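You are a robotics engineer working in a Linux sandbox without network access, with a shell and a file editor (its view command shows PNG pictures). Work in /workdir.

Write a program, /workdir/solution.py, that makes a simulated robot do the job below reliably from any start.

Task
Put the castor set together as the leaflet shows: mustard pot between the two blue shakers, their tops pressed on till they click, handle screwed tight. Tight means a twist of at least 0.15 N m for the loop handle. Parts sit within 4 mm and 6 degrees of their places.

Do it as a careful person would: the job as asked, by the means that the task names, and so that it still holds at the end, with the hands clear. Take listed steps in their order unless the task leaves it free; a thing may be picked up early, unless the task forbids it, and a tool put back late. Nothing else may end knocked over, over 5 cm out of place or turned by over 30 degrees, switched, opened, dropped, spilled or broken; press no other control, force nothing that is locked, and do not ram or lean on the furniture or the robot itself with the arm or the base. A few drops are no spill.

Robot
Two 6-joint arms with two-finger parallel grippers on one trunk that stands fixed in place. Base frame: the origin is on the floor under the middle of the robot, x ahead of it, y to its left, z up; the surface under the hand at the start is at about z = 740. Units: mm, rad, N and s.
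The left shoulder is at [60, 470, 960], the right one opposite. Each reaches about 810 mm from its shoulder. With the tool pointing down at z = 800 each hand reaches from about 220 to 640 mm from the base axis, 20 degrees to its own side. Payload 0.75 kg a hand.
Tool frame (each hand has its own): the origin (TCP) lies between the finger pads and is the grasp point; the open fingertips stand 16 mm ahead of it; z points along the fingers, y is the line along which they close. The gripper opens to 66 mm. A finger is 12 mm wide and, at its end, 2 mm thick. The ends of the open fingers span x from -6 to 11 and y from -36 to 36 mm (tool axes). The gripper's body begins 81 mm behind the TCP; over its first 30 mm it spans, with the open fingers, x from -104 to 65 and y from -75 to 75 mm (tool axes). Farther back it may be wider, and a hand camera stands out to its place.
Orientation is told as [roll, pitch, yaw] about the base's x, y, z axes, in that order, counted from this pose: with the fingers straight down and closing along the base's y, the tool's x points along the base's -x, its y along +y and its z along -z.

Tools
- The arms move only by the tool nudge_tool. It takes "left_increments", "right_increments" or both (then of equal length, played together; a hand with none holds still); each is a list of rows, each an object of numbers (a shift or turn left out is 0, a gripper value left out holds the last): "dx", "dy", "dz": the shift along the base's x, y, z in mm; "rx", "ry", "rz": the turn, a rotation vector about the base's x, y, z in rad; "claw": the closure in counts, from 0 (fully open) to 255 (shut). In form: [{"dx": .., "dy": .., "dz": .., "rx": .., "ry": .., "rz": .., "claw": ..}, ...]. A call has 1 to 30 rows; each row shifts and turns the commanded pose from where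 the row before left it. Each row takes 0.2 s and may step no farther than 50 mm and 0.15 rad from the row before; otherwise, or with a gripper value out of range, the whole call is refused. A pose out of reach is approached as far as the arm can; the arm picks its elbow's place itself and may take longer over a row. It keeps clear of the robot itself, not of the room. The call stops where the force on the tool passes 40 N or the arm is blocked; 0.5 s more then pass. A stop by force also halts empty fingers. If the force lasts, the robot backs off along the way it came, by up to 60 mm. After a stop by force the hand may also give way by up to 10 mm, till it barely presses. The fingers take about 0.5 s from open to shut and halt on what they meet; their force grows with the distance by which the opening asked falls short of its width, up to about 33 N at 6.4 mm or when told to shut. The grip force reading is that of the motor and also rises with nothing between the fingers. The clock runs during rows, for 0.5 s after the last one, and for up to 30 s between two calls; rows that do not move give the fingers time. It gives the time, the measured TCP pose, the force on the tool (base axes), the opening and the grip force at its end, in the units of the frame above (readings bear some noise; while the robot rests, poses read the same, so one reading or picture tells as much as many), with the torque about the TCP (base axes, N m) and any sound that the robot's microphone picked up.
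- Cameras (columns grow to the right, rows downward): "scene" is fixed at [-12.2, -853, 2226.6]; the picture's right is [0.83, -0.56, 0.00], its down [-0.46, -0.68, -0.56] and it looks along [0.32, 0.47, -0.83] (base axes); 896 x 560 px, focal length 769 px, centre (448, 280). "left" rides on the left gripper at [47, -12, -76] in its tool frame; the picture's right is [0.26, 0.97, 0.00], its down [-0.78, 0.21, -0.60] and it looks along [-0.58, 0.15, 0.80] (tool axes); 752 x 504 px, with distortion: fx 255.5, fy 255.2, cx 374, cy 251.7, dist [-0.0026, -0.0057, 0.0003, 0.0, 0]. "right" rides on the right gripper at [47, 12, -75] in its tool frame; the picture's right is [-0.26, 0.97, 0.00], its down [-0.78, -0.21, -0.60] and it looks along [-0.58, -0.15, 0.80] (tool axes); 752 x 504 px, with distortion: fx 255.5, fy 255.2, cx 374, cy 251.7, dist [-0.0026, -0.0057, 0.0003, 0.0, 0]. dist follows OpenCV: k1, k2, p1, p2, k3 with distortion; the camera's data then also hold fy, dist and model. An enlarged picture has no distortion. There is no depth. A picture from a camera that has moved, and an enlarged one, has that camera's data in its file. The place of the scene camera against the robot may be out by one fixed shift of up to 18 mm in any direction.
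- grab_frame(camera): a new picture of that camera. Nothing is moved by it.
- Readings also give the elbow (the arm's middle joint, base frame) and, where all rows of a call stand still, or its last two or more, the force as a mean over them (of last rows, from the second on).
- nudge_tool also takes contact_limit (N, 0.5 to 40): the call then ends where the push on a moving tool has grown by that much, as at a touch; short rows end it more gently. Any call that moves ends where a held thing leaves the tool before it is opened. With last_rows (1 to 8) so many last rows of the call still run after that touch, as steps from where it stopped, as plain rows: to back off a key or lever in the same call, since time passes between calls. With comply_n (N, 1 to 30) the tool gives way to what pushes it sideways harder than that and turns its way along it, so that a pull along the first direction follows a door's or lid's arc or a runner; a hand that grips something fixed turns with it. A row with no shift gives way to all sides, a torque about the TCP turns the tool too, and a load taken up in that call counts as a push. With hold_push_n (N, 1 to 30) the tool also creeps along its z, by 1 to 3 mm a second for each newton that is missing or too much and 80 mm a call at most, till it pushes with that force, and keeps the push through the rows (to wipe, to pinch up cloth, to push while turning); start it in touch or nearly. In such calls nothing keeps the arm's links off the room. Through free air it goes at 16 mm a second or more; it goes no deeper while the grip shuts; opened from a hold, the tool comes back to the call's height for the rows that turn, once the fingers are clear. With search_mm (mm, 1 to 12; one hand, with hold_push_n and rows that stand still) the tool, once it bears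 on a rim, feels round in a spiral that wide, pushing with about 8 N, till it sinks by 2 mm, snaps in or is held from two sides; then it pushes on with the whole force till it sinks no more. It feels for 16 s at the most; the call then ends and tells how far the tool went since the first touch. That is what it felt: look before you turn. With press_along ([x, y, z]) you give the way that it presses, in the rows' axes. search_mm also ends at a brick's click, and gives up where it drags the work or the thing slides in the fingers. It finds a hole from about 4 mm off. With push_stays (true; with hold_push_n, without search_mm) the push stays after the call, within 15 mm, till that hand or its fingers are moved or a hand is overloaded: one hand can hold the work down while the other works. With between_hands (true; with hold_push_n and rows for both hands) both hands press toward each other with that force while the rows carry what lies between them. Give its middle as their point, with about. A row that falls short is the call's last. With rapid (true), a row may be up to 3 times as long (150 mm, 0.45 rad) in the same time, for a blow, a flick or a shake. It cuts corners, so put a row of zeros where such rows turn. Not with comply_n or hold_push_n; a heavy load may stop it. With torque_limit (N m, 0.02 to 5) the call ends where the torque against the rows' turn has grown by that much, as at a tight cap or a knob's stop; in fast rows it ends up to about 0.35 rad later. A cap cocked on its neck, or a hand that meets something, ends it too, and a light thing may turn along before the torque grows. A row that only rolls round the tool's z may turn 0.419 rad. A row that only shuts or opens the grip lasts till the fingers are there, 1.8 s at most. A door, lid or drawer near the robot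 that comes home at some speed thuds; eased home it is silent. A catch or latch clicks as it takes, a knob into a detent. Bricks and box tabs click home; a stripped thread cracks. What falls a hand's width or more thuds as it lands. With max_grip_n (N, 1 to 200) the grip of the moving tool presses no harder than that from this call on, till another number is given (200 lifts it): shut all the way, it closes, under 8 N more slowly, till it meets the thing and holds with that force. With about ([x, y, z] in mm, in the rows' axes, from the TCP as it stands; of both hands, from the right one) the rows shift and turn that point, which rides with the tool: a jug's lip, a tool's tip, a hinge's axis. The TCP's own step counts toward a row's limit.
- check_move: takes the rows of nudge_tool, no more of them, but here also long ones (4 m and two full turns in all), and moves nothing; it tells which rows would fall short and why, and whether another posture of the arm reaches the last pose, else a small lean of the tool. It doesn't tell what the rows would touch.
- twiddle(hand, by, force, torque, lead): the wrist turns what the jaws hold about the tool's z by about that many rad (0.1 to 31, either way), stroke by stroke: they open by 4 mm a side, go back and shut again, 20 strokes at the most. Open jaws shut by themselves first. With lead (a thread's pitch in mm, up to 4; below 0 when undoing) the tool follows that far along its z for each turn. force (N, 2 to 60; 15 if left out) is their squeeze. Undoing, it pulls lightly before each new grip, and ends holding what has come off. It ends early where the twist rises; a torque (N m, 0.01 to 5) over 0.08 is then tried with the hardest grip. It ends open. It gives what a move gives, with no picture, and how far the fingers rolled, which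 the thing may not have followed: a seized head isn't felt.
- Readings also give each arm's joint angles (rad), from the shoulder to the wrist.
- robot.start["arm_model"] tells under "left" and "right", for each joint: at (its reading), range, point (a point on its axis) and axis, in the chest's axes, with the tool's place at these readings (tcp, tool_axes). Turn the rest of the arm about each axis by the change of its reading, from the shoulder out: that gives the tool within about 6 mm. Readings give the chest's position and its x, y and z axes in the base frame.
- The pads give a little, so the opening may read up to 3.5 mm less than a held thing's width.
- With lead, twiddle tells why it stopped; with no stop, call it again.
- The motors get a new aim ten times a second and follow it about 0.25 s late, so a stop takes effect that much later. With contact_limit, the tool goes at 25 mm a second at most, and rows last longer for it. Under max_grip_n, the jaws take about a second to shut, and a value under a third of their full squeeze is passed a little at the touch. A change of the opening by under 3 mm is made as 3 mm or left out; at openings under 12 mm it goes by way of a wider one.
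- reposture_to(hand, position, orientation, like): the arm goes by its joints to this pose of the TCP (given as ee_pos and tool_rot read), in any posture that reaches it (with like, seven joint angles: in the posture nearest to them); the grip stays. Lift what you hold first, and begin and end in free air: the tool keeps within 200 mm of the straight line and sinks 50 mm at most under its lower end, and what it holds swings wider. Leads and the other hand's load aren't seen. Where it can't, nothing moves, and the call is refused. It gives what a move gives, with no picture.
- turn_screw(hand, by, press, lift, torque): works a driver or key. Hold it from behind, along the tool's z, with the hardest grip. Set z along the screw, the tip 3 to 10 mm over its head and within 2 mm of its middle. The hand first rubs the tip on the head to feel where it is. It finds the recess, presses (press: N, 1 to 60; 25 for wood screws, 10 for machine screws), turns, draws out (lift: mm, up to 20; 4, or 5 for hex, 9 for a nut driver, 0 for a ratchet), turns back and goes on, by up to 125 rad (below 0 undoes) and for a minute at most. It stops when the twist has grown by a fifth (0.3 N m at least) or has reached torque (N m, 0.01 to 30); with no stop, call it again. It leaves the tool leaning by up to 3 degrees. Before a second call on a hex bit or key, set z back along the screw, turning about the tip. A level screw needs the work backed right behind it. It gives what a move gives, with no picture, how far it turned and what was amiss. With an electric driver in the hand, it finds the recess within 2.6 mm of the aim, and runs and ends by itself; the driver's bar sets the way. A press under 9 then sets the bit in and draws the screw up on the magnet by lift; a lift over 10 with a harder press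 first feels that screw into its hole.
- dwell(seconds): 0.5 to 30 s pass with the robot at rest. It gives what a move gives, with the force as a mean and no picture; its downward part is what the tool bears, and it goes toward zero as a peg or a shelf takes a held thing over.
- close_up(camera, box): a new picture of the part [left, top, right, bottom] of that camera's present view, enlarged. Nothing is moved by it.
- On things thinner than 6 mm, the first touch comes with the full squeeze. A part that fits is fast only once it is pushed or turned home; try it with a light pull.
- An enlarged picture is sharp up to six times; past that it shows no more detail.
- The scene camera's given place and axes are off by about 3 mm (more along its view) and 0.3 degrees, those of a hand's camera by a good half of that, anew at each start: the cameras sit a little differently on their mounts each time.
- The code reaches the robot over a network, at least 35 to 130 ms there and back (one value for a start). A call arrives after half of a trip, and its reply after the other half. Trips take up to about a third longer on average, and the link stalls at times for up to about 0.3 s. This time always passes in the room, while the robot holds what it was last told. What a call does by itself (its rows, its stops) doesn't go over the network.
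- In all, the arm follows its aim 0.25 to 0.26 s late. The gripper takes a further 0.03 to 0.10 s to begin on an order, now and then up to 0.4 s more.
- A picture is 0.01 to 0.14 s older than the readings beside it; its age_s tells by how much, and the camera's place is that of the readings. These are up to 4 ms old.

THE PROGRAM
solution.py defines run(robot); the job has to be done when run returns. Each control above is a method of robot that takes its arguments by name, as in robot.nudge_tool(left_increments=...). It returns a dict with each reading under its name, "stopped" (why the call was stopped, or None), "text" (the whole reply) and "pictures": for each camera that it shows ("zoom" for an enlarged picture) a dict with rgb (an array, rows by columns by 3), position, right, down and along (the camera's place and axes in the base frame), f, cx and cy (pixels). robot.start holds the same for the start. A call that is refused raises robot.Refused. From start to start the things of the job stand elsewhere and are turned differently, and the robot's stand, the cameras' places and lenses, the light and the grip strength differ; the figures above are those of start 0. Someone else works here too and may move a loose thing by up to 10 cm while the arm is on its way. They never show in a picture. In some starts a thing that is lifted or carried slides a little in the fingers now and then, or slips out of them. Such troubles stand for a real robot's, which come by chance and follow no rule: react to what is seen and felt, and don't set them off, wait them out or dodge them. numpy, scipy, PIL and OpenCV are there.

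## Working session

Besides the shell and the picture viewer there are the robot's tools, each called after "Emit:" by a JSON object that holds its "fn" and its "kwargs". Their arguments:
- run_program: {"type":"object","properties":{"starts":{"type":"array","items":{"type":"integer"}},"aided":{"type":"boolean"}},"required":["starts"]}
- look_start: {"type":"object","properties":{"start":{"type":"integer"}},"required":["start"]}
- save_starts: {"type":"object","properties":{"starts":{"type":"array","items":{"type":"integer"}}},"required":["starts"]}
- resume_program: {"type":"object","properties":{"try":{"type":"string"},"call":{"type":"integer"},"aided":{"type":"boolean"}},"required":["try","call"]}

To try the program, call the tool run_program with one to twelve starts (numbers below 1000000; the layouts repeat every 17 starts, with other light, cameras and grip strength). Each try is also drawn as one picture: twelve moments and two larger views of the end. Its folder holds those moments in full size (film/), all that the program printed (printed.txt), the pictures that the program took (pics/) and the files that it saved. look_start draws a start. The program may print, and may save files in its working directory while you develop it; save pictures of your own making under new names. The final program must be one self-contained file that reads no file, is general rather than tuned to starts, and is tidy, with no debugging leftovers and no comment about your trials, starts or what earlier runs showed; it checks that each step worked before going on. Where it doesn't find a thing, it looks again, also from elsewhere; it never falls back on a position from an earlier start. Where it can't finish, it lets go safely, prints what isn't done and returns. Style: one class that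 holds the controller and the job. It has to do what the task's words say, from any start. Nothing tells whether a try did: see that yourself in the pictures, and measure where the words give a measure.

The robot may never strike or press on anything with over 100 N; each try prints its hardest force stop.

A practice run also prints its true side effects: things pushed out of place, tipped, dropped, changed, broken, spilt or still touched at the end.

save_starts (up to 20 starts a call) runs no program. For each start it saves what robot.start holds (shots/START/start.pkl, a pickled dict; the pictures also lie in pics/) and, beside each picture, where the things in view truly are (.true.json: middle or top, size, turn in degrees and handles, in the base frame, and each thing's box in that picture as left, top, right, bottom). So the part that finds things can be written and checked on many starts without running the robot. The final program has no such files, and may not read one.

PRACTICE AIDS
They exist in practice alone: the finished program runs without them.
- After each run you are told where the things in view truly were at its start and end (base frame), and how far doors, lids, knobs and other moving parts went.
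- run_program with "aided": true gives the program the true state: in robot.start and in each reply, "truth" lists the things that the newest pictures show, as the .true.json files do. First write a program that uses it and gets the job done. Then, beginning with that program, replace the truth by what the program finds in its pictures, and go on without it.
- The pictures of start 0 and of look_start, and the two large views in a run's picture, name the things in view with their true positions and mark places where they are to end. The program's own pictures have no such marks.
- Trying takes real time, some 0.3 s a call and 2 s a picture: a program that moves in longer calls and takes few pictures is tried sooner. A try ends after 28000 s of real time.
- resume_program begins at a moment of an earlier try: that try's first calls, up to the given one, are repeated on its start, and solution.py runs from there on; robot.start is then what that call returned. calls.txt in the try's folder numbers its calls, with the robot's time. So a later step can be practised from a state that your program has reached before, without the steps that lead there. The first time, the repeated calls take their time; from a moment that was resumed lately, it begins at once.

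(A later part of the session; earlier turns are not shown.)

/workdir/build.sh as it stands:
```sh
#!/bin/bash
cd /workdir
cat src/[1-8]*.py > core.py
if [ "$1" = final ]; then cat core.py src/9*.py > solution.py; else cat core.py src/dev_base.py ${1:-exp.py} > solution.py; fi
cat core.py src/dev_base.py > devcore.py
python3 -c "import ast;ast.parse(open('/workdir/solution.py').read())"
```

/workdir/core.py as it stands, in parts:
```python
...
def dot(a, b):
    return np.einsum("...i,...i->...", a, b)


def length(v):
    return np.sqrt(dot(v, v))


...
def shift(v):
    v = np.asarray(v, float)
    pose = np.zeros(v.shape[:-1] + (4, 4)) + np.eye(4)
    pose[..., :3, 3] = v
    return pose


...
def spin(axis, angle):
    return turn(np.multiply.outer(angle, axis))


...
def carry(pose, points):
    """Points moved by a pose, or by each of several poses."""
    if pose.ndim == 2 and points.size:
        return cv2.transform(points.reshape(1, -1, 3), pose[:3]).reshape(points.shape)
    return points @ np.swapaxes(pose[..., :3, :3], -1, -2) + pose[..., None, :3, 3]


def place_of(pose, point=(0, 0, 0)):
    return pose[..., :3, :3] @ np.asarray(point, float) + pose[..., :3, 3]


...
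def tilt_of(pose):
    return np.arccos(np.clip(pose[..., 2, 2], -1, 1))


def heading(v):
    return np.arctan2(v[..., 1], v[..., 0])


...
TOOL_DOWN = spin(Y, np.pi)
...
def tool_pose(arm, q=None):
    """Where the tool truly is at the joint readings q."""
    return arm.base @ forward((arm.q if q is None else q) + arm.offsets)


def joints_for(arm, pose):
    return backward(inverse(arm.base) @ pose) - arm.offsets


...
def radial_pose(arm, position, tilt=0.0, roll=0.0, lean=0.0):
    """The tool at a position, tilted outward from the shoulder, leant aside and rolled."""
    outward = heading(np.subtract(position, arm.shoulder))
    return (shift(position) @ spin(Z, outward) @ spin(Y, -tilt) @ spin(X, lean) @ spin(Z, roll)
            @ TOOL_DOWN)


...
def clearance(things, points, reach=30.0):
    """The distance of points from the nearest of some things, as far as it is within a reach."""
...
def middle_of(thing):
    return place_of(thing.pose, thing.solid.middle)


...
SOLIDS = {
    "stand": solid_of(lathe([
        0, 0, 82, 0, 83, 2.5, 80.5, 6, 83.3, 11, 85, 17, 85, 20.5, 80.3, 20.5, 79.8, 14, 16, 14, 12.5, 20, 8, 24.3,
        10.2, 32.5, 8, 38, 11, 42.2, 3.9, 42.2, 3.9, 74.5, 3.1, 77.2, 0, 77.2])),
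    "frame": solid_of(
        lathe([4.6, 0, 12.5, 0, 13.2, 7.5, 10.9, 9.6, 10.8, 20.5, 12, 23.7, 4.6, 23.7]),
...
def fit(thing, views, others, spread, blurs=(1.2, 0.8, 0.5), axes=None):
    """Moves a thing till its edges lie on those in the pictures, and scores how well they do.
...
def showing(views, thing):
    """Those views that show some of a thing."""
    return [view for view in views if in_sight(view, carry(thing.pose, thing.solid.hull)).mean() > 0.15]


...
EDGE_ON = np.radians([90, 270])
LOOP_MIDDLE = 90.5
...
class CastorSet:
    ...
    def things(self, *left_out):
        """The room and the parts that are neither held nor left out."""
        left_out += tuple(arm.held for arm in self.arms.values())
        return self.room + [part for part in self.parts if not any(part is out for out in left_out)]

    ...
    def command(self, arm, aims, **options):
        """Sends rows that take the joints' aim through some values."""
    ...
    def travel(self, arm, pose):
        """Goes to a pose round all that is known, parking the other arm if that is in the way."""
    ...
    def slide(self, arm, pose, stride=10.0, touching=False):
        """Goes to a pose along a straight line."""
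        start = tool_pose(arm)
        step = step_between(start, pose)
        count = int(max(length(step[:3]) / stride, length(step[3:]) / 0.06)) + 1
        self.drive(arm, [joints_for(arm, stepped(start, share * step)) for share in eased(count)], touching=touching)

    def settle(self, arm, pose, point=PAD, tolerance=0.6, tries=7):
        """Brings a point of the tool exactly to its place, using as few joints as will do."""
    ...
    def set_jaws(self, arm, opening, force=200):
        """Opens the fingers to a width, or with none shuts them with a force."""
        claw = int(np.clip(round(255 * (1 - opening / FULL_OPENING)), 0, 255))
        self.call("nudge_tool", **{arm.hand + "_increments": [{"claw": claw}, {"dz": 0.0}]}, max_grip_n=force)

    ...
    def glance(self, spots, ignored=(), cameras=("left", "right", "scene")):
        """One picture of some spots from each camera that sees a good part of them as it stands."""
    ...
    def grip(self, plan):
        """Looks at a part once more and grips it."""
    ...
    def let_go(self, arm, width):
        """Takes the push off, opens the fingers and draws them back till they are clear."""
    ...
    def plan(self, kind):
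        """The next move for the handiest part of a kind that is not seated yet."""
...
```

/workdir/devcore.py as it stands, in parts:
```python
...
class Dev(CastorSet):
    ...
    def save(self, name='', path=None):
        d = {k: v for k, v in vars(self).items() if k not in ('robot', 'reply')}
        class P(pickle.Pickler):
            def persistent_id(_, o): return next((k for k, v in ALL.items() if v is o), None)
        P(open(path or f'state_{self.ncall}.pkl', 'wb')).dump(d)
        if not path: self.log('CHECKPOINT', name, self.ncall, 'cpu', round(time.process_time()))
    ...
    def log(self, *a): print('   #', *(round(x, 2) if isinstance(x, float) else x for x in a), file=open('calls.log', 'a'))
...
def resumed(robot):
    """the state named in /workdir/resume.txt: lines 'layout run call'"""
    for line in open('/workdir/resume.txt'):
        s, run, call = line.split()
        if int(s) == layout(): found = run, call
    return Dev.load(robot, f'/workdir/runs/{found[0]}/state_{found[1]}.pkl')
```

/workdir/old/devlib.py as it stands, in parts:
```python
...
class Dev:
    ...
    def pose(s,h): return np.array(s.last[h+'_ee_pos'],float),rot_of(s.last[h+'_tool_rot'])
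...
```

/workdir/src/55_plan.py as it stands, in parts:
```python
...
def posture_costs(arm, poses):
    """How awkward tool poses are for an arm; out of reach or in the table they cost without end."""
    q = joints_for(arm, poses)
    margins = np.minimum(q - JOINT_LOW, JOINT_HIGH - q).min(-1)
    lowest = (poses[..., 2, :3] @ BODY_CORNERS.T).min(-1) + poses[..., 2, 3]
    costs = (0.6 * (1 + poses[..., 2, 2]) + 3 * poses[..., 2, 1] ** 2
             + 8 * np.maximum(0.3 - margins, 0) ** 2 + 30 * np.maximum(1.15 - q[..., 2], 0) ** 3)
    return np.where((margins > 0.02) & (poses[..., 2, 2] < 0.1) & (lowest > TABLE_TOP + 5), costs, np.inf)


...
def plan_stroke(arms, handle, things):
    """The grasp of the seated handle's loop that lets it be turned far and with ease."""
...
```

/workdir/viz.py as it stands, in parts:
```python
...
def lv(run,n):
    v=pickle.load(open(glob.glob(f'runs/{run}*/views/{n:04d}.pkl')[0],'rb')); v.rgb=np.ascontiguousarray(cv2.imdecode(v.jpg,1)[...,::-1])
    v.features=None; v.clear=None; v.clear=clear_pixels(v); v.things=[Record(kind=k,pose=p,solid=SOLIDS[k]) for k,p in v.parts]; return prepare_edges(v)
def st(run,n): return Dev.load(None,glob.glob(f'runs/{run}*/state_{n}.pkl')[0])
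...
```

```bash
cd /workdir && cat > exp.py <<'EOF'
def run(robot):
    d=resumed(robot); plan=d.cur; a=plan.arm; p=plan.part; seat=plan.place.seat; stand=seat.host
    def truth():
        d.glance(carry(p.pose,p.solid.hull),[p],['scene']); d.log([{k:v for k,v in t.items() if k not in('box','size')} for t in d.truth if 'handle' in t['name'] or 'stand' in t['name']])
    for n in range(2):
        out=[]
        while a.q[5]<2.7 and len(out)<20:
            d.command(a,[a.aim+[0,0,0,0,0,0.15]]); out.append(f"{np.degrees(heading(p.pose[:3,0])):.0f}:{d.reply['right_ft_torque'][2]}")
            if abs(d.reply['right_ft_torque'][2])>0.9 or d.heard: break
        d.log(a.q[5],*out,d.heard); truth(); d.let_go(a,46)
        if d.heard or abs(float(out[-1].split(':')[1]))>0.9 or n: break
        s=plan_stroke(d.arms.values(),p,d.things(p)); a=s.arm; d.grip(s); d.log(np.degrees(tilt_of(s.grasp@TOOL_DOWN)))
EOF
sed -i 's/+ 30 \* np.maximum(1.15 - q\[..., 2\], 0) \*\* 3)/+ 3 * np.maximum(1.15 - q[..., 2], 0) ** 3)/' src/55_plan.py; ./build.sh;  sed -i 's/+ 3 \* np.maximum(1.15 - q\[..., 2\], 0) \*\* 3)/+ 30 * np.maximum(1.15 - q[..., 2], 0) ** 3)/' src/55_plan.py
```

```text
(no output)
```

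Emit:
{"fn": "resume_program", "kwargs": {"try": "026_start15", "call": 632, "aided": true}}

```text
start 15: the program crashed; ended at 964 s after 8 calls; force stops 0; side effects: cs handle is still touched; picture: runs/028_start15/film.png
truly, at the start (base frame, mm): castor stand middle [516.0, -177.0, 787.0], turned -7.0 degrees; ring frame middle [512.0, 56.0, 761.0], turned -4.0 degrees; red cruet middle [449.0, -432.0, 795.0], turned 14.0 degrees; glass stopper middle [644.0, -306.0, 769.0], turned -73.0 degrees; red cruet middle [672.0, -163.0, 795.0], turned -83.0 degrees; glass stopper middle [474.0, -659.0, 749.0], turned -22.0 degrees; blue shaker middle [548.0, -305.0, 786.0], turned -91.0 degrees; blue shaker middle [547.0, -375.0, 786.0], turned -91.0 degrees; yellow mustard pot middle [631.0, -461.0, 778.0], turned -108.0 degrees; mustard lid middle [404.0, -323.0, 760.0], turned 133.0 degrees; shaker top middle [478.0, -303.0, 760.0], turned -91.0 degrees; shaker top middle [477.0, -373.0, 760.0], turned -91.0 degrees; loop handle middle [565.0, 266.0, 755.0], turned 133.0 degrees; purple felt board middle [551.0, -160.0, 752.0], turned -91.0 degrees
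truly, at the end (base frame, mm): castor stand middle [517.0, -175.0, 787.0], turned -7.0 degrees; ring frame middle [512.0, -175.0, 803.0], turned -90.0 degrees; red cruet middle [501.0, -230.0, 809.0], turned -104.0 degrees; glass stopper middle [502.0, -230.0, 863.0], turned -71.0 degrees; red cruet middle [462.0, -175.0, 809.0], turned -99.0 degrees; glass stopper middle [462.0, -175.0, 863.0], turned -90.0 degrees; blue shaker middle [500.0, -121.0, 800.0], turned 23.0 degrees; blue shaker middle [565.0, -208.0, 800.0], turned -125.0 degrees; yellow mustard pot middle [565.0, -141.0, 792.0], turned -40.0 degrees; mustard lid middle [565.0, -141.0, 830.0], turned -41.0 degrees; shaker top middle [565.0, -208.0, 839.0], turned -91.0 degrees; shaker top middle [500.0, -121.0, 839.0], turned 138.0 degrees; loop handle middle [517.0, -175.0, 873.0], turned -38.0 degrees; purple felt board middle [552.0, -160.0, 752.0], turned -91.0 degrees; castor set leaflet middle [808.0, -116.0, 873.0], turned -89.0 degrees
Traceback (most recent call last):
  File "solution.py", line 1578, in run
    d.command(a,[a.aim+[0,0,0,0,0,0.15]]); out.append(f"{np.degrees(heading(p.pose[:3,0])):.0f}:{d.reply['right_ft_torque'][2]}")
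    ~~~~~~~~~^^^^^^^^^^^^^^^^^^^^^^^^^^^^
  File "solution.py", line 1076, in command
    raise RuntimeError(f"the {arm.hand} arm was stopped: {reply['stopped']}")
RuntimeError: the right arm was stopped: stopped in row 4 (right hand): the held thing left the tool; the commanded pose is now the measured one
```

```bash
cd /workdir && W=600 ./lg 028 | grep -v settled
```

```text
 nudge right=4 964.2 [ 518.3 -174.2  916.1] F [-9.5, -6.5, 0.7] T [0.12, -0.36, 0.08] w 3.4 25.0 stopped in row 4 (right hand): the held thing left the tool; the commanded pose is now the measured one stopped in row 4 (right hand): the held thing left the tool; the commanded pose is now the measured one
```

```bash
cd /workdir && ./lg 028 632 645; ./lg 026 620 633
```

```text
633 nudge right=4 954.3 [ 518.5 -175.9  915.1] F [-20.4, -16.6, -4.7] T [-0.14, -0.46, 0.16] w 43.8 24.8 
634 nudge right=4 955.7 [ 518.7 -176.   915.4] F [-6.4, -5.7, 3.2] T [-0.57, 0.28, -0.03] w 44.0 25.6 
635 nudge right=4 957.1 [ 519.1 -176.2  915.5] F [-7.8, -7.0, 1.4] T [-0.47, -0.07, 0.04] w 43.9 25.2 
636 nudge right=4 958.5 [ 519.6 -176.5  915.8] F [-12.1, -10.1, -0.9] T [-0.13, -0.22, 0.15] w 44.0 25.1 
637 nudge right=4 959.9 [ 519.8 -176.9  916. ] F [-10.7, -10.2, 0.2] T [-0.15, -0.09, 0.12] w 43.9 24.8 
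638 nudge right=4 961.3 [ 520.2 -177.6  916.7] F [-8.4, -7.7, 2.2] T [-0.29, 0.2, 0.0] w 43.8 25.1 
639 nudge right=4 962.6 [ 520.2 -178.   916.8] F [-14.4, -12.5, 1.1] T [-0.04, -0.12, 0.16] w 43.5 24.0 
640 nudge right=4 964.2 [ 518.3 -174.2  916.1] F [-9.5, -6.5, 0.7] T [0.12, -0.36, 0.08] w 3.4 25.0 stopped in row 4 (right hand): the held thing left the tool; the commanded pose is now the measured one stopped in row 4 (right hand): the held thing left the t
620 nudge right=6 934.1 [ 517.2 -180.9  918.3] F [-15.7, -8.6, -2.6] T [0.2, -0.28, -0.11] w 58.3 0.0 
621 nudge right=3 935.3 [ 518.4 -177.3  915.6] F [2.7, 0.5, 3.0] T [-0.17, 0.15, 0.04] w 58.3 0.1 
   # settled 1 0.76 [ 0.1  0.6 -0.1]
622 nudge right=2 max_grip_n=200 937.0 [ 518.2 -178.8  914.8] F [-7.8, -5.5, 2.9] T [0.13, -0.36, -0.04] w 43.7 25.1 
   # gripped [1.1 0.5 2. ] head 55.8 -0.04 lag -2 []
   # CHECKPOINT gripped 622 cpu 1
623 nudge right=5 938.6 [ 517.8 -178.5  914.4] F [21.1, 9.4, 0.5] T [-0.14, 0.43, 0.14] w 43.8 24.2 
624 nudge right=5 940.2 [ 517.9 -178.4  914.4] F [20.0, 10.1, -0.3] T [-0.05, 0.32, 0.13] w 43.9 25.2 
625 nudge right=5 941.8 [ 517.7 -178.1  914.4] F [20.2, 10.7, -0.6] T [-0.09, 0.28, 0.1] w 43.9 24.9 
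626 nudge right=5 943.4 [ 517.5 -177.9  914.4] F [18.8, 10.6, 0.0] T [-0.14, 0.44, 0.06] w 43.8 25.0 
627 nudge right=5 945.0 [ 517.3 -177.7  914.3] F [20.0, 12.1, -0.4] T [-0.18, 0.59, 0.07] w 43.8 24.7 
628 nudge right=5 946.6 [ 517.4 -177.2  914.4] F [15.1, 10.2, -2.1] T [-0.17, 0.55, -0.01] w 43.7 24.6 
629 nudge right=5 948.2 [ 517.5 -177.   914.6] F [-22.2, -16.7, -4.3] T [0.19, -0.51, 0.1] w 43.7 24.4 
630 nudge right=5 949.8 [ 517.7 -176.6  914.6] F [-22.1, -16.1, -5.4] T [0.08, -0.5, 0.13] w 43.8 24.4 
631 nudge right=5 951.4 [ 517.8 -176.1  914.5] F [-12.4, -9.6, -1.7] T [-0.23, -0.08, 0.05] w 43.8 25.0 
632 nudge right=5 953.0 [ 518.1 -175.8  914.5] F [-21.8, -17.0, -4.8] T [0.07, -0.4, 0.2] w 43.8 24.7 
   # 2.0 [ 0.5 -0.   1.6] head -58.5 0.2 lag 8 []
   # CHECKPOINT tight 632 cpu 1
633 nudge right=4 954.4 [ 518.4 -175.7  914.6] F [-22.6, -18.3, -4.8] T [0.19, -0.36, 0.09] w 43.8 24.8 
   # 2.04 [ 1.1 -0.   1.7] head -61.2 0.09 lag -2 []
```

```bash
cd /workdir && cat > exp.py <<'EOF'
def run(robot):
    d=resumed(robot); plan=d.cur; a=plan.arm; p=plan.part; seat=plan.place.seat; stand=seat.host
    def truth():
        d.glance(carry(p.pose,p.solid.hull),[p],['scene']); d.log([[v for k,v in t.items() if k not in('box','size')] for t in d.truth if 'handle' in t['name'] or 'stand' in t['name']])
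    for n in range(3):
        d.let_go(a,46)
        gs=[shift(LOOP_MIDDLE*Z)@spin(Z,s)@TOOL_DOWN@shift([-0.5,0,-6]) for s in EDGE_ON]
        g=min(gs,key=lambda g:abs(joints_for(a,p.pose@g)[5]+1.2))
        d.grip(Record(arm=a,part=p,grasp=g,width=46)); out=[]; d.save('gripped'); truth()
        try:
            while a.q[5]<2.7 and len(out)<20:
                d.command(a,[a.aim+[0,0,0,0,0,0.15]]); out.append(f"{np.degrees(heading(p.pose[:3,0])):.0f}:{d.reply['right_ft_torque'][2]}/{a.opening}")
                if abs(d.reply['right_ft_torque'][2])>0.9 or d.heard: break
        except RuntimeError as e: d.heard+=[str(e)]
        d.log(a.q[5],*out,d.heard); truth()
        if d.heard or abs(d.reply['right_ft_torque'][2])>0.9: break
EOF
./build.sh
```

```text
(no output)
```

Emit:
{"fn": "resume_program", "kwargs": {"try": "026_start15", "call": 632, "aided": true}}

```text
start 15: the program ran to its end; ended at 1105 s after 101 calls; force stops 0; side effects: cs handle is still touched; picture: runs/029_start15/film.png
truly, at the start (base frame, mm): castor stand middle [516.0, -177.0, 787.0], turned -7.0 degrees; ring frame middle [512.0, 56.0, 761.0], turned -4.0 degrees; red cruet middle [449.0, -432.0, 795.0], turned 14.0 degrees; glass stopper middle [644.0, -306.0, 769.0], turned -73.0 degrees; red cruet middle [672.0, -163.0, 795.0], turned -83.0 degrees; glass stopper middle [474.0, -659.0, 749.0], turned -22.0 degrees; blue shaker middle [548.0, -305.0, 786.0], turned -91.0 degrees; blue shaker middle [547.0, -375.0, 786.0], turned -91.0 degrees; yellow mustard pot middle [631.0, -461.0, 778.0], turned -108.0 degrees; mustard lid middle [404.0, -323.0, 760.0], turned 133.0 degrees; shaker top middle [478.0, -303.0, 760.0], turned -91.0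 degrees; shaker top middle [477.0, -373.0, 760.0], turned -91.0 degrees; loop handle middle [565.0, 266.0, 755.0], turned 133.0 degrees; purple felt board middle [551.0, -160.0, 752.0], turned -91.0 degrees
truly, at the end (base frame, mm): castor stand middle [519.0, -174.0, 787.0], turned -7.0 degrees; ring frame middle [514.0, -175.0, 803.0], turned -90.0 degrees; red cruet middle [504.0, -229.0, 809.0], turned -104.0 degrees; glass stopper middle [505.0, -229.0, 863.0], turned -71.0 degrees; red cruet middle [464.0, -175.0, 809.0], turned -99.0 degrees; glass stopper middle [465.0, -175.0, 863.0], turned -90.0 degrees; blue shaker middle [502.0, -121.0, 800.0], turned 24.0 degrees; blue shaker middle [567.0, -207.0, 800.0], turned -124.0 degrees; yellow mustard pot middle [567.0, -140.0, 792.0], turned -40.0 degrees; mustard lid middle [567.0, -140.0, 830.0], turned -41.0 degrees; shaker top middle [567.0, -207.0, 839.0], turned -91.0 degrees; shaker top middle [502.0, -121.0, 839.0], turned 138.0 degrees; loop handle middle [519.0, -174.0, 871.0], turned 159.0 degrees; purple felt board middle [552.0, -159.0, 752.0], turned -91.0 degrees; castor set leaflet middle [808.0, -116.0, 873.0], turned -89.0 degrees
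```

```bash
cd /workdir && W=600 ./lg 029 | grep -v settled
```

```text
# before grasp handle 0.45 [ 1.4  0.5 -0.4]
# CHECKPOINT gripped 646 cpu 1
# [['castor stand', [517.0, -177.0, 787.0], -7.0, 0, [749.0, 826.0]], ['loop handle', [517.0, -177.0, 873.0], -57.0, 0, [817.0, 930.0]]]
# 2.83 -66:0.11/44.4 -74:0.1/44.3 -83:0.05/44.3 -91:0.11/44.3 -100:0.05/44.3 -109:0.04/44.3 -117:0.1/44.3 -126:0.08/44.3 -135:0.03/44.3 -143:0.13/44.3 -152:0.01/44.3 -160:0.06/44.3 -169:0.08/44.3 -177:0.11/44.3 174:0.03/44.3 165:0.04/44.3 157:0.09/44.3 148:0.06/44.3 140:0.08/44.3 []
# [['castor stand', [518.0, -176.0, 787.0], -7.0, 0, [749.0, 826.0]], ['loop handle', [518.0, -176.0, 873.0], 141.0, 0, [816.0, 929.0]]]
# before grasp handle 0.39 [ 2.7  1.8 -0.9]
# CHECKPOINT gripped 679 cpu 1
# [['castor stand', [518.0, -176.0, 787.0], -7.0, 0, [749.0, 826.0]], ['loop handle', [518.0, -176.0, 873.0], 141.0, 0, [816.0, 929.0]]]
# 2.67 133:0.09/44.1 124:0.14/44.1 115:0.09/44.1 107:0.07/44.1 98:0.04/44.1 90:0.02/44.1 81:0.06/44.1 73:0.07/44.1 64:0.08/44.1 55:0.05/44.1 47:0.04/44.0 38:0.1/44.0 30:0.06/44.0 21:0.04/44.0 12:0.06/44.0 4:0.08/44.0 -5:0.08/44.0 -14:0.03/44.0 -22:0.08/44.0 -31:0.04/44.0 []
# [['castor stand', [518.0, -176.0, 787.0], -7.0, 0, [749.0, 826.0]], ['loop handle', [518.0, -176.0, 872.0], -31.0, 0, [816.0, 928.0]]]
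# before grasp handle 0.44 [0.5 1.1 1.2]
# CHECKPOINT gripped 713 cpu 2
# [['castor stand', [518.0, -175.0, 787.0], -7.0, 0, [749.0, 826.0]], ['loop handle', [518.0, -175.0, 872.0], -30.0, 0, [816.0, 928.0]]]
# 2.5 -38:0.09/44.3 -47:0.06/44.3 -56:0.07/44.2 -64:0.04/44.2 -73:0.04/44.2 -81:0.06/44.2 -90:0.04/44.2 -99:0.07/44.2 -107:0.07/44.2 -116:0.07/44.2 -125:0.07/44.2 -133:0.09/44.2 -142:0.09/44.2 -150:0.11/44.2 -159:0.05/44.2 -167:0.08/44.2 -176:0.08/44.2 175:0.06/44.1 167:0.03/44.1 158:0.11/44.1 []
# [['castor stand', [519.0, -174.0, 787.0], -7.0, 0, [749.0, 826.0]], ['loop handle', [519.0, -174.0, 871.0], 159.0, 0, [815.0, 928.0]]]
```

```bash
cd /workdir && echo "15 029_start15 713" >> resume.txt && cat > exp.py <<'EOF'
def run(robot):
    d=resumed(robot); plan=d.cur; a=plan.arm; p=plan.part; seat=plan.place.seat; stand=seat.host
    def truth():
        d.glance(carry(p.pose,p.solid.hull),[p],['scene']); d.log([[v for k,v in t.items() if k not in('box','size')] for t in d.truth if 'handle' in t['name'] or 'stand' in t['name']])
    d.command(a,list(a.aim+np.outer(np.linspace(0.1,3.0,25),np.eye(6)[5])))
    for n in range(3):
        d.let_go(a,46)
        gs=[shift(LOOP_MIDDLE*Z)@spin(Z,s)@TOOL_DOWN@shift([-0.5,0,-6]) for s in EDGE_ON]
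        g=min(gs,key=lambda g:abs(joints_for(a,p.pose@g)[5]+1.2))
        d.grip(Record(arm=a,part=p,grasp=g,width=46)); out=[]; d.save('gripped'); truth()
        try:
            while a.q[5]<2.7 and len(out)<28:
                d.command(a,[a.aim+[0,0,0,0,0,0.1]]); out.append(f"{np.degrees(heading(p.pose[:3,0])):.0f}:{d.reply['right_ft_torque'][2]}/{a.opening}")
                if abs(d.reply['right_ft_torque'][2])>0.9 or d.heard: break
        except RuntimeError as e: d.heard+=[str(e)]
        d.log(a.q[5],*out,d.heard); truth()
        if d.heard or abs(d.reply['right_ft_torque'][2])>0.25: break
EOF
./build.sh
```

```text
(no output)
```

Emit:
{"fn": "resume_program", "kwargs": {"try": "029_start15", "call": 713, "aided": true}}

```text
start 15: the program ran to its end; ended at 1115 s after 20 calls; force stops 0; side effects: cs handle is still touched; picture: runs/030_start15/film.png
truly, at the start (base frame, mm): castor stand middle [516.0, -177.0, 787.0], turned -7.0 degrees; ring frame middle [512.0, 56.0, 761.0], turned -4.0 degrees; red cruet middle [449.0, -432.0, 795.0], turned 14.0 degrees; glass stopper middle [644.0, -306.0, 769.0], turned -73.0 degrees; red cruet middle [672.0, -163.0, 795.0], turned -83.0 degrees; glass stopper middle [474.0, -659.0, 749.0], turned -22.0 degrees; blue shaker middle [548.0, -305.0, 786.0], turned -91.0 degrees; blue shaker middle [547.0, -375.0, 786.0], turned -91.0 degrees; yellow mustard pot middle [631.0, -461.0, 778.0], turned -108.0 degrees; mustard lid middle [404.0, -323.0, 760.0], turned 133.0 degrees; shaker top middle [478.0, -303.0, 760.0], turned -91.0 degrees; shaker top middle [477.0, -373.0, 760.0], turned -91.0 degrees; loop handle middle [565.0, 266.0, 755.0], turned 133.0 degrees;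 purple felt board middle [551.0, -160.0, 752.0], turned -91.0 degrees
truly, at the end (base frame, mm): castor stand middle [518.0, -175.0, 787.0], turned -7.0 degrees; ring frame middle [513.0, -175.0, 803.0], turned -90.0 degrees; red cruet middle [503.0, -229.0, 809.0], turned -104.0 degrees; glass stopper middle [503.0, -229.0, 863.0], turned -71.0 degrees; red cruet middle [463.0, -175.0, 809.0], turned -99.0 degrees; glass stopper middle [463.0, -176.0, 863.0], turned -90.0 degrees; blue shaker middle [501.0, -121.0, 800.0], turned 24.0 degrees; blue shaker middle [566.0, -207.0, 800.0], turned -124.0 degrees; yellow mustard pot middle [566.0, -140.0, 792.0], turned -39.0 degrees; mustard lid middle [566.0, -140.0, 830.0], turned -41.0 degrees; shaker top middle [566.0, -207.0, 839.0], turned -91.0 degrees; shaker top middle [501.0, -121.0, 839.0], turned 139.0 degrees; loop handle middle [518.0, -175.0, 872.0], turned -151.0 degrees; purple felt board middle [552.0, -159.0, 752.0], turned -91.0 degrees; castor set leaflet middle [808.0, -116.0, 873.0], turned -89.0 degrees
```

```bash
cd /workdir && W=700 ./lg 030 | grep -v settled
```

```text
# before grasp handle 0.44 [1.1 1.7 0.2]
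# CHECKPOINT gripped 726 cpu 1
# [['castor stand', [518.0, -175.0, 787.0], -7.0, 0, [749.0, 826.0]], ['loop handle', [518.0, -175.0, 871.0], 158.0, 0, [815.0, 928.0]]]
 nudge right=3 1115.2 [ 524.1 -173.5  911.4] F [-18.9, -11.7, -6.0] T [0.06, -0.44, -0.02] w 2.8 25.3 stopped in row 3 (right hand): the held thing left the tool; the commanded pose is now the measured one stopped in row 3 (right hand): the held thing left the tool; the commanded pose is now the measured one
# 0.06 154:0.14/44.4 149:0.16/44.4 143:0.3/44.4 137:0.23/44.0 130:0.0/43.2 124:-0.06/42.0 ['the right arm was stopped: stopped in row 3 (right hand): the held thing left the tool; the commanded pose is now the measured one']
# [['castor stand', [518.0, -175.0, 787.0], -7.0, 0, [749.0, 826.0]], ['loop handle', [518.0, -175.0, 872.0], -151.0, 0, [815.0, 928.0]]]
```

```bash
cd /workdir && export OMP_NUM_THREADS=1 OPENBLAS_NUM_THREADS=1
./build.sh; cat > t1.py <<'EOF'
from viz import *
H=Record(solid=SOLIDS['handle'],pose=np.eye(4))
# dense finger surface near the tip
P=[]
for z in np.arange(-25,15.6,1.5):
    s=(15.5-z)/51.5; x0,x1=-3.5-18*s,6.5+11.5*s; y0,y1=4.3*s,2+22*s
    P+=[(x,y,z) for x in np.linspace(x0,x1,9) for y in (y0,y1)]+[(x,y,z) for x in (x0,x1) for y in np.linspace(y0,y1,5)]
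P=np.array(P)
hs=np.radians(np.arange(-100,101,2.5))
for tilt in (0,28):
  for w in (16,22,28):
    for depth in (-4,0,4):
        F=P+w/2*Y; F=np.r_[F,F*[1,-1,1]]; res=[]
        for e in ([0,0,0],[2.5,0,0],[-2.5,0,0],[0,2.5,0],[0,0,3],[0,0,-3]):
            for roll in np.radians(np.arange(0,360,20)):
                T=shift(np.add(e,[0,0,109.5]))@spin(Y,-np.radians(tilt))@spin(Z,roll)@TOOL_DOWN@shift([0,0,-depth])
                g=clearance([H],carry(spin(Z,-(roll+hs))@T,F),3).min(1)>0
                k=len(hs)//2
                if not g[k]:
                    if not g[k-8:k+9].any(): res.append((0,0)); continue
                    k=k-8+np.flatnonzero(g[k-8:k+9])[0]
                a=k
                while a>0 and g[a-1]: a-=1
                b=k
                while b<len(hs)-1 and g[b+1]: b+=1
                res.append((np.degrees(hs[a]),np.degrees(hs[b])))
        r=np.array(res); print(tilt,w,depth,'min play',(r[:,1]-r[:,0]).min(),'trail',r[:,1].min(),r[:,1].max(),'lead',r[:,0].max(),r[:,0].min())
EOF
python3 t1.py
```

```text
0 16 -4 min play 27.5 trail 12.5 25.0 lead -12.5 -25.0
0 16 0 min play 27.5 trail 12.5 27.5 lead -12.5 -27.5
0 16 4 min play 27.5 trail 12.5 27.5 lead -12.5 -27.5
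0 22 -4 min play 55.0 trail 25.0 37.5 lead -25.0 -37.5
0 22 0 min play 57.5 trail 25.0 40.0 lead -25.0 -37.5
0 22 4 min play 60.0 trail 27.5 40.0 lead -27.5 -40.0
0 28 -4 min play 77.5 trail 35.0 47.5 lead -35.0 -47.5
0 28 0 min play 80.0 trail 37.5 47.5 lead -37.5 -47.5
0 28 4 min play 82.5 trail 37.5 50.0 lead -37.5 -50.0
28 16 -4 min play 15.0 trail -7.499999999999999 27.5 lead 7.499999999999999 -29.999999999999996
28 16 0 min play 17.5 trail 0.0 27.5 lead 0.0 -32.5
28 16 4 min play 20.0 trail 2.5 29.999999999999996 lead -2.5 -32.5
28 22 -4 min play 35.0 trail 2.5 37.5 lead -2.5 -42.5
28 22 0 min play 45.0 trail 10.0 40.0 lead -10.0 -42.5
28 22 4 min play 47.5 trail 12.5 42.5 lead -12.5 -45.0
28 28 -4 min play 52.5 trail 10.0 47.5 lead -10.0 -50.0
28 28 0 min play 60.0 trail 17.5 52.50000000000001 lead -14.999999999999998 -52.50000000000001
28 28 4 min play 67.5 trail 20.0 57.5 lead -20.0 -57.5
```

```bash
cd /workdir && cat > exp.py <<'EOF'
def run(robot):
    d=resumed(robot); plan=d.cur; a=plan.arm; p=plan.part; seat=plan.place.seat; stand=seat.host
    def truth():
        d.glance(carry(p.pose,p.solid.hull),[p],['scene']); d.log([[v for k,v in t.items() if k not in('box','size')] for t in d.truth if 'handle' in t['name'] or 'stand' in t['name']])
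    d.let_go(a,46); d.set_jaws(a,24)
    top=place_of(p.pose,109.5*Z)
    poses=[radial_pose(a,top,0.4,r)@shift(-2*Z) for r in np.radians(np.arange(-180,180,3))]
    poses=[t for t in poses if -2.8<joints_for(a,t)[5]<0.4]
    pose=min(poses,key=lambda t:abs(t[:3,1]@p.pose[:3,0]))
    d.travel(a,pose@shift(-30*Z)); truth(); d.slide(a,pose@shift(-4*Z)); d.settle(a,pose,(0,0,2),0.8); d.save('fork'); d.log(a.q)
    def tz(): return round(float(-np.dot(d.reply['right_ft_torque'],tool_pose(a)[:3,2])),2)
    for n in range(6):
        out=[]
        while a.q[5]<2.8 and len(out)<8:
            d.command(a,[a.aim+[0,0,0,0,0,0.3 if n==0 else 0.1]]); out.append(f"{a.q[5]:.2f}:{tz()}/{a.opening}")
            if abs(tz())>1.0 or d.heard: break
        d.log(*out,d.heard,place_of(tool_pose(a))); truth(); d.save()
        if d.heard or abs(tz())>1 or a.q[5]>2.8: break
EOF
./build.sh
```

```text
(no output)
```

Emit:
{"fn": "resume_program", "kwargs": {"try": "029_start15", "call": 713, "aided": true}}

```text
start 15: the program ran to its end; ended at 1140 s after 45 calls; force stops 0; side effects: cs handle is still touched; picture: runs/031_start15/film.png
truly, at the start (base frame, mm): castor stand middle [516.0, -177.0, 787.0], turned -7.0 degrees; ring frame middle [512.0, 56.0, 761.0], turned -4.0 degrees; red cruet middle [449.0, -432.0, 795.0], turned 14.0 degrees; glass stopper middle [644.0, -306.0, 769.0], turned -73.0 degrees; red cruet middle [672.0, -163.0, 795.0], turned -83.0 degrees; glass stopper middle [474.0, -659.0, 749.0], turned -22.0 degrees; blue shaker middle [548.0, -305.0, 786.0], turned -91.0 degrees; blue shaker middle [547.0, -375.0, 786.0], turned -91.0 degrees; yellow mustard pot middle [631.0, -461.0, 778.0], turned -108.0 degrees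; mustard lid middle [404.0, -323.0, 760.0], turned 133.0 degrees; shaker top middle [478.0, -303.0, 760.0], turned -91.0 degrees; shaker top middle [477.0, -373.0, 760.0], turned -91.0 degrees; loop handle middle [565.0, 266.0, 755.0], turned 133.0 degrees; purple felt board middle [551.0, -160.0, 752.0], turned -91.0 degrees
truly, at the end (base frame, mm): castor stand middle [515.0, -155.0, 787.0], turned -21.0 degrees; ring frame middle [510.0, -154.0, 803.0], turned -104.0 degrees; red cruet middle [487.0, -204.0, 810.0], turned -118.0 degrees; glass stopper middle [488.0, -204.0, 863.0], turned -85.0 degrees; red cruet middle [462.0, -141.0, 810.0], turned -113.0 degrees; blue shaker middle [512.0, -98.0, 800.0], turned 10.0 degrees; blue shaker middle [554.0, -198.0, 800.0], turned -138.0 degrees; yellow mustard pot middle [570.0, -133.0, 792.0], turned -54.0 degrees; mustard lid middle [571.0, -133.0, 830.0], turned -55.0 degrees; shaker top middle [554.0, -198.0, 839.0], turned -105.0 degrees; shaker top middle [512.0, -98.0, 839.0], turned 124.0 degrees; loop handle middle [515.0, -155.0, 871.0], turned 129.0 degrees; purple felt board middle [552.0, -159.0, 752.0], turned -91.0 degrees; castor set leaflet middle [808.0, -116.0, 873.0], turned -89.0 degrees
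```

```bash
cd /workdir && W=700 ./lg 031 | grep -v settled
```

```text
# [['castor stand', [518.0, -175.0, 787.0], -7.0, 0, [749.0, 826.0]], ['loop handle', [518.0, -175.0, 872.0], -30.0, 0, [816.0, 928.0]]]
# CHECKPOINT fork 725 cpu 1
# [ 0.6  0.5  1.4 -0.   0.9 -2. ]
# -1.70:0.05/24.2 -1.40:0.05/24.3 -1.10:0.15/24.4 -0.79:-0.0/24.4 -0.50:0.03/24.3 -0.19:0.03/24.2 0.11:0.11/24.5 0.41:0.1/24.4 [] [ 521.6 -176.1  924. ]
# [['castor stand', [518.0, -175.0, 787.0], -7.0, 0, [749.0, 826.0]], ['loop handle', [518.0, -175.0, 872.0], -128.0, 0, [815.0, 928.0]]]
# CHECKPOINT  733 cpu 1
# 0.51:0.09/24.5 0.61:0.09/24.4 0.72:0.02/24.5 0.81:0.04/24.5 0.91:0.01/24.5 1.01:0.12/24.5 1.12:0.03/24.5 1.21:0.13/24.5 [] [ 522.1 -177.8  923.5]
# [['castor stand', [518.0, -175.0, 787.0], -7.0, 0, [749.0, 826.0]], ['loop handle', [518.0, -175.0, 871.0], -174.0, 0, [815.0, 928.0]]]
# CHECKPOINT  741 cpu 1
# 1.31:-0.01/24.5 1.42:0.02/24.4 1.52:0.01/24.5 1.61:0.14/24.5 1.70:0.17/25.1 1.81:0.12/25.3 1.91:0.2/25.5 2.00:0.35/25.8 [] [ 521.  -180.1  921.4]
# [['castor stand', [518.0, -174.0, 787.0], -8.0, 0, [749.0, 826.0]], ['loop handle', [518.0, -174.0, 871.0], 150.0, 0, [815.0, 928.0]]]
# CHECKPOINT  749 cpu 1
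# 2.10:0.26/26.1 2.20:0.22/26.5 2.30:0.26/25.5 2.41:0.21/25.1 2.51:0.15/25.1 2.61:0.19/25.1 2.70:0.19/25.1 2.80:0.23/25.1 [] [ 516.3 -174.3  920. ]
# [['castor stand', [515.0, -158.0, 788.0], -18.0, 0, [749.0, 828.0]], ['loop handle', [516.0, -158.0, 872.0], 132.0, 0, [815.0, 929.0]]]
# CHECKPOINT  757 cpu 1
# 2.89:0.25/25.0 [] [ 515.3 -172.4  919.7]
# [['castor stand', [515.0, -155.0, 787.0], -21.0, 0, [749.0, 826.0]], ['loop handle', [515.0, -155.0, 871.0], 129.0, 0, [815.0, 928.0]]]
# CHECKPOINT  758 cpu 1
```

```bash
cd /workdir && echo "15 031_start15 741" >> resume.txt && cat > exp.py <<'EOF'
def run(robot):
    d=resumed(robot); plan=d.cur; a=plan.arm; p=plan.part; seat=plan.place.seat; stand=seat.host
    def truth():
        d.glance(carry(p.pose,p.solid.hull),[p],['scene']); d.log([[v for k,v in t.items() if k not in('box','size')] for t in d.truth if 'handle' in t['name'] or 'stand' in t['name']])
    def tz(): return round(float(-np.dot(d.reply['right_ft_torque'],tool_pose(a)[:3,2])),2)
    d.command(a,[a.aim-[0,0,0,0,0,0.55]]); d.set_jaws(a,0); d.log(a.opening,d.reply['right_finger_force']); truth()
    d.command(a,[a.aim+[0,0,0,0,0,0.4]])
    for n in range(5):
        out=[]
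        while a.q[5]<2.8 and len(out)<4:
            d.command(a,[a.aim+[0,0,0,0,0,0.06]]); out.append(f"{a.q[5]:.2f}:{tz()}/{a.opening}")
            if abs(tz())>1.0 or d.heard: break
        d.log(*out,d.heard,place_of(tool_pose(a))); truth()
        if d.heard or abs(tz())>1 or a.q[5]>2.8: break
    d.set_jaws(a,30); truth()
EOF
./build.sh
```

```text
(no output)
```

Emit:
{"fn": "resume_program", "kwargs": {"try": "031_start15", "call": 741, "aided": true}}

```text
start 15: the program ran to its end; ended at 1149 s after 24 calls; force stops 0; side effects: none; picture: runs/032_start15/film.png
truly, at the start (base frame, mm): castor stand middle [516.0, -177.0, 787.0], turned -7.0 degrees; ring frame middle [512.0, 56.0, 761.0], turned -4.0 degrees; red cruet middle [449.0, -432.0, 795.0], turned 14.0 degrees; glass stopper middle [644.0, -306.0, 769.0], turned -73.0 degrees; red cruet middle [672.0, -163.0, 795.0], turned -83.0 degrees; glass stopper middle [474.0, -659.0, 749.0], turned -22.0 degrees; blue shaker middle [548.0, -305.0, 786.0], turned -91.0 degrees; blue shaker middle [547.0, -375.0, 786.0], turned -91.0 degrees; yellow mustard pot middle [631.0, -461.0, 778.0], turned -108.0 degrees; mustard lid middle [404.0, -323.0, 760.0], turned 133.0 degrees; shaker top middle [478.0, -303.0, 760.0], turned -91.0 degrees; shaker top middle [477.0, -373.0, 760.0], turned -91.0 degrees; loop handle middle [565.0, 266.0, 755.0], turned 133.0 degrees; purple felt board middle [551.0, -160.0, 752.0], turned -91.0 degrees
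truly, at the end (base frame, mm): castor stand middle [517.0, -168.0, 787.0], turned -23.0 degrees; ring frame middle [512.0, -167.0, 803.0], turned -105.0 degrees; red cruet middle [487.0, -217.0, 809.0], turned -120.0 degrees; glass stopper middle [488.0, -217.0, 863.0], turned -87.0 degrees; red cruet middle [463.0, -154.0, 809.0], turned -114.0 degrees; glass stopper middle [464.0, -154.0, 863.0], turned -105.0 degrees; blue shaker middle [515.0, -112.0, 800.0], turned 9.0 degrees; blue shaker middle [554.0, -213.0, 800.0], turned -140.0 degrees; yellow mustard pot middle [572.0, -148.0, 792.0], turned -55.0 degrees; mustard lid middle [572.0, -147.0, 830.0], turned -56.0 degrees; shaker top middle [554.0, -213.0, 839.0], turned -106.0 degrees; shaker top middle [515.0, -112.0, 839.0], turned 123.0 degrees; loop handle middle [517.0, -168.0, 871.0], turned 115.0 degrees; purple felt board middle [552.0, -159.0, 752.0], turned -91.0 degrees; castor set leaflet middle [808.0, -116.0, 873.0], turned -89.0 degrees
```

```bash
cd /workdir && W=700 ./lg 032 | grep -v settled
```

```text
# 5.5 24.8
# [['castor stand', [518.0, -175.0, 787.0], -7.0, 0, [749.0, 826.0]], ['loop handle', [518.0, -175.0, 871.0], 176.0, 0, [815.0, 928.0]]]
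# 1.11:0.18/5.7 1.17:0.3/5.8 1.22:0.44/5.9 1.28:0.42/6.2 [] [ 521.1 -176.9  922. ]
# [['castor stand', [518.0, -175.0, 787.0], -7.0, 0, [749.0, 826.0]], ['loop handle', [518.0, -175.0, 871.0], 143.0, 0, [815.0, 928.0]]]
# 1.34:0.41/6.7 1.40:0.34/7.1 1.46:0.41/7.6 1.52:0.51/8.1 [] [ 521.2 -177.6  921.5]
# [['castor stand', [518.0, -175.0, 787.0], -7.0, 0, [749.0, 826.0]], ['loop handle', [518.0, -175.0, 871.0], 137.0, 0, [815.0, 928.0]]]
# 1.57:0.48/8.8 1.63:0.52/9.5 1.69:0.71/10.2 1.75:0.61/11.1 [] [ 521.2 -178.4  921.1]
# [['castor stand', [518.0, -174.0, 787.0], -7.0, 0, [749.0, 826.0]], ['loop handle', [518.0, -174.0, 871.0], 134.0, 0, [815.0, 928.0]]]
# 1.80:0.79/11.8 1.86:0.7/12.7 1.92:0.69/13.4 1.99:0.59/12.9 [] [ 520.5 -177.6  920.9]
# [['castor stand', [517.0, -172.0, 787.0], -13.0, 0, [749.0, 826.0]], ['loop handle', [517.0, -172.0, 871.0], 126.0, 0, [815.0, 928.0]]]
# 2.04:0.66/13.6 2.10:0.71/13.1 2.16:0.73/13.2 2.22:0.75/12.7 [] [ 520.1 -176.5  920.7]
# [['castor stand', [517.0, -168.0, 787.0], -23.0, 0, [749.0, 826.0]], ['loop handle', [517.0, -168.0, 871.0], 115.0, 0, [815.0, 928.0]]]
# [['castor stand', [517.0, -168.0, 787.0], -23.0, 0, [749.0, 826.0]], ['loop handle', [517.0, -168.0, 871.0], 115.0, 0, [815.0, 928.0]]]
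```

```bash
cd /workdir && export OMP_NUM_THREADS=1 OPENBLAS_NUM_THREADS=1
ls runs | tr '\n' ' ' | cut -c1-2500; echo; ls st | head -40 | tr '\n' ' '; cat dry.py; cat why.py; ./lg 020 | grep -E "press|lower|plan" | head -30
```

```text
002_start1 003_start2 004_start2 005_start20 005_start3 006_start3 007_start2 008_start2 009_start0 009_start1 009_start2 009_start3 009_start4 009_start5 009_start6 009_start7 009_start8 010_start10 010_start11 010_start12 010_start13 010_start14 010_start15 010_start16 010_start9 011_start2 012_start2 013_start15 014_start15 015_start12 015_start15 016_start15 017_start15 018_start15 019_start15 020_start15 021_start15 022_start15 023_start15 024_start15 025_start12 025_start3 026_start15 027_start15 028_start15 029_start15 030_start15 031_start15 032_start15 

det0.pkl det1.pkl det10.pkl det11.pkl det12.pkl det13.pkl det14.pkl det15.pkl det16.pkl det2.pkl det3.pkl det4.pkl det5.pkl det6.pkl det7.pkl det8.pkl det9.pkl # dry run of the planner on the old detection states
from devcore import *
ORDER='frame cruet cruet shaker shaker pot stopper stopper top top lid handle'.split()
for s in map(int,sys.argv[1:] or range(17)):
    d=Dev.load(None,f'st/det{s}.pkl'); d.log=lambda *a:None; t0=time.time(); out=[]
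    for p in d.parts: p.seat=None
    for kind in ORDER:
        for k in range(4):
            try: plan=d.plan(kind)
            except RuntimeError: out.append(kind[:3].upper()+'-FAIL'); break
            plan.part.pose=plan.put@inverse(plan.grasp); plan.part.seat=plan.place.seat
            if k==0: out.append(kind[:3]+(':%.1f'%plan.cost if plan.cost>1.5 else ''))
            out[-1]+=' %s%d'%(plan.arm.hand[0].upper(),round(np.degrees(plan.pitch)))+('' if plan.part.seat else '>'+('l' if tilt_of(plan.part.pose)>1 else ''))
            if plan.part.seat: break
    print(s,'%ds'%(time.time()-t0),'|'.join(out),flush=True)
from devcore import *
for s in map(int,sys.argv[2:]):
    d=Dev.load(None,f'st/det{s}.pkl')
    for p in d.parts: p.seat=None
    sup=[t for t in d.room if t.solid is not LEAFLET]
    for p in d.parts:
        if p.kind!=sys.argv[1]: continue
        print(s,middle_of(p),'axis',p.pose[:3,2],'dist',[round(length((middle_of(p)-a.shoulder)[:2])) for a in d.arms.values()],'leaflet gap',clearance([d.room[1]],carry(p.pose,p.solid.hull),99).min().round())
        for name,th in (('all',d.loose_things(p)),('leaflet only',[d.room[1]]),('none',[])):
          out=[]
          for a in d.arms.values():
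            for h,w,sides in GRIPS[p.kind]:
                for pitch in np.r_[PITCHES,-PITCHES[1:]]:
                    T=p.pose@grasps(h,pitch,sides); c=working_costs(a,T,w+12,new_place(p.pose),th,sup)
                    for o,l in ((w+10,1),(w,-1.5)): c[clearance([p],carry(T,hand_points(o)),5).min(1)<l]=np.inf
                    if np.isfinite(c.min()): out.append('%s%d/%d:%.1f'%(a.hand[0],h,round(np.degrees(pitch)),c.min()))
          print('   ',name,len(out),*out[:14])
          if out: break
# plan top right 1 0.38 pitch 10 11 [ 500.5 -122.1  827.6] 0
# lower 4 [ 0.2 -0.5  6.1]
# lower 4 [-1.2 -1.1  2.2]
# lowered [-1.2 -1.1  2.2]
# lower -2 [0.8 0.4 0.9]
# lowered [0.5 0.1 0.9]
# press 10 [ 0.6 -0.4  1.1] [-2.2, 0.1, 13.3] []
# press 15 [ 0.5 -0.8  1. ] [-6.6, -3.7, 15.7] []
# press 20 [ 0.  -0.9  0.1] [-10.3, -6.7, 18.6] ['heard: snap']
# plan top right 1 0.41 pitch 10 11 [ 565.7 -209.   827.6] 0
# lower 4 [-0.1  0.8  5.1]
# lowered [-0.1  0.8  5.1]
# lower -2 [0.7 0.8 1.6]
# lowered [0.2 0.5 1.4]
# press 10 [0.2 0.2 1.3] [-3.7, -1.1, 12.1] []
# press 15 [-0.2 -0.3  0.4] [-1.7, -1.3, 15.9] ['heard: snap']
# plan lid right 1 0.05 pitch 20 26 [ 565.6 -143.7  815.3] 0
# lower 0 [-0.   0.7  0.3]
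# lowered [-0.   0.7  0.3]
# lower -2 [ 0.2  0.9 -0. ]
# lowered [ 0.4  0.7 -0.2]
# plan handle left 2 5.06 pitch -70 33 [475.   5. 749.] 0
```

```bash
cd /workdir && export OMP_NUM_THREADS=1 OPENBLAS_NUM_THREADS=1 && cat > t1.py <<'EOF'
from viz import *
for run,n in (('015_start15',93),('015_start12',96)):
    d=st(run,n)
    vs=[lv(run,int(f[-8:-4])) for f in sorted(glob.glob(f'runs/{run}/views/*.pkl'))]
    vs=[v for v in vs if v.camera=='scene'][1:]
    for v in vs: v.pose=d.scene.pose
    print(run,len(vs),[round(1700/v.f,2) for v in vs]); t=time.time(); out=[]
    for p in d.parts:
        sp=2*np.r_[1,1,1,p.solid.turns]*np.r_[1,1,0.3,0.5,0.5,1]
        q=fit(Record(**vars(p)),showing(vs,p),d.things(p),sp)
        fake=[]
        for a in range(4):
            r=Record(**vars(p)); r.pose=shift([35*np.cos(a*1.6),35*np.sin(a*1.6),0])@r.pose; fake.append(fit(r,showing(vs,r),d.things(p),sp).score)
        print('  ',p.kind,'%.2f'%p.score,'scene %.2f'%q.score,int(q.evidence),'moved %.1f'%length(middle_of(q)-middle_of(p)),'fake',*['%.2f'%f for f in fake])
    print(time.time()-t)
EOF
python3 t1.py
```

```text
015_start15 6 [0.65, 0.51, 0.47, 0.5, 0.6, 0.71]
   stand 0.54 scene 0.00 0 moved 0.0 fake 0.00 0.00 0.00 0.00
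   frame 0.54 scene 0.66 3692 moved 0.2 fake 0.06 0.05 0.07 0.07
   cruet 0.65 scene 0.64 268 moved 0.8 fake 0.03 0.09 0.04 0.02
   cruet 0.59 scene 0.00 0 moved 0.0 fake 0.00 0.17 0.00 0.00
   shaker 0.57 scene 0.00 0 moved 0.0 fake 0.00 0.00 0.00 0.00
   shaker 0.56 scene 0.00 0 moved 0.0 fake 0.00 0.00 0.18 0.00
   pot 0.70 scene 0.76 387 moved 0.3 fake 0.03 0.07 0.12 0.07
   handle 0.41 scene 0.44 1382 moved 0.3 fake 0.05 0.07 0.05 0.07
   top 0.55 scene 0.57 106 moved 0.1 fake 0.23 0.04 0.02 0.00
   top 0.54 scene 0.61 66 moved 0.6 fake 0.00 0.00 0.01 0.02
   lid 0.41 scene 0.51 252 moved 0.3 fake 0.04 0.04 0.03 0.06
   stopper 0.39 scene 0.00 0 moved 0.0 fake 0.00 0.00 0.00 0.00
   stopper 0.40 scene 0.48 468 moved 0.3 fake 0.01 0.03 0.01 0.02
0.6760940551757812
015_start12 8 [0.71, 0.51, 0.59, 0.63, 0.55, 0.53, 0.48, 0.64]
   stand 0.59 scene 0.63 3611 moved 0.1 fake 0.05 0.03 0.08 0.05
   frame 0.61 scene 0.64 3965 moved 0.4 fake 0.04 0.06 0.05 0.05
   cruet 0.70 scene 0.65 486 moved 0.5 fake 0.16 0.05 0.17 0.15
   cruet 0.55 scene 0.53 385 moved 0.5 fake 0.19 0.28 0.10 0.24
   shaker 0.60 scene 0.60 1288 moved 0.3 fake 0.02 0.03 0.06 0.06
   shaker 0.57 scene 0.59 1295 moved 0.2 fake 0.01 0.04 0.06 0.06
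   pot 0.72 scene 0.77 329 moved 0.2 fake 0.03 0.02 0.05 0.03
   handle 0.44 scene 0.47 1313 moved 0.4 fake 0.08 0.03 0.05 0.05
   lid 0.54 scene 0.00 0 moved 0.0 fake 0.00 0.00 0.00 0.00
   top 0.52 scene 0.48 471 moved 0.2 fake 0.03 0.02 0.02 0.06
   stopper 0.51 scene 0.57 323 moved 0.3 fake 0.05 0.01 0.03 0.02
   stopper 0.48 scene 0.00 0 moved 0.0 fake 0.00 0.00 0.00 0.00
   top 0.48 scene 0.50 614 moved 0.2 fake 0.03 0.09 0.14 0.06
1.2978367805480957
```

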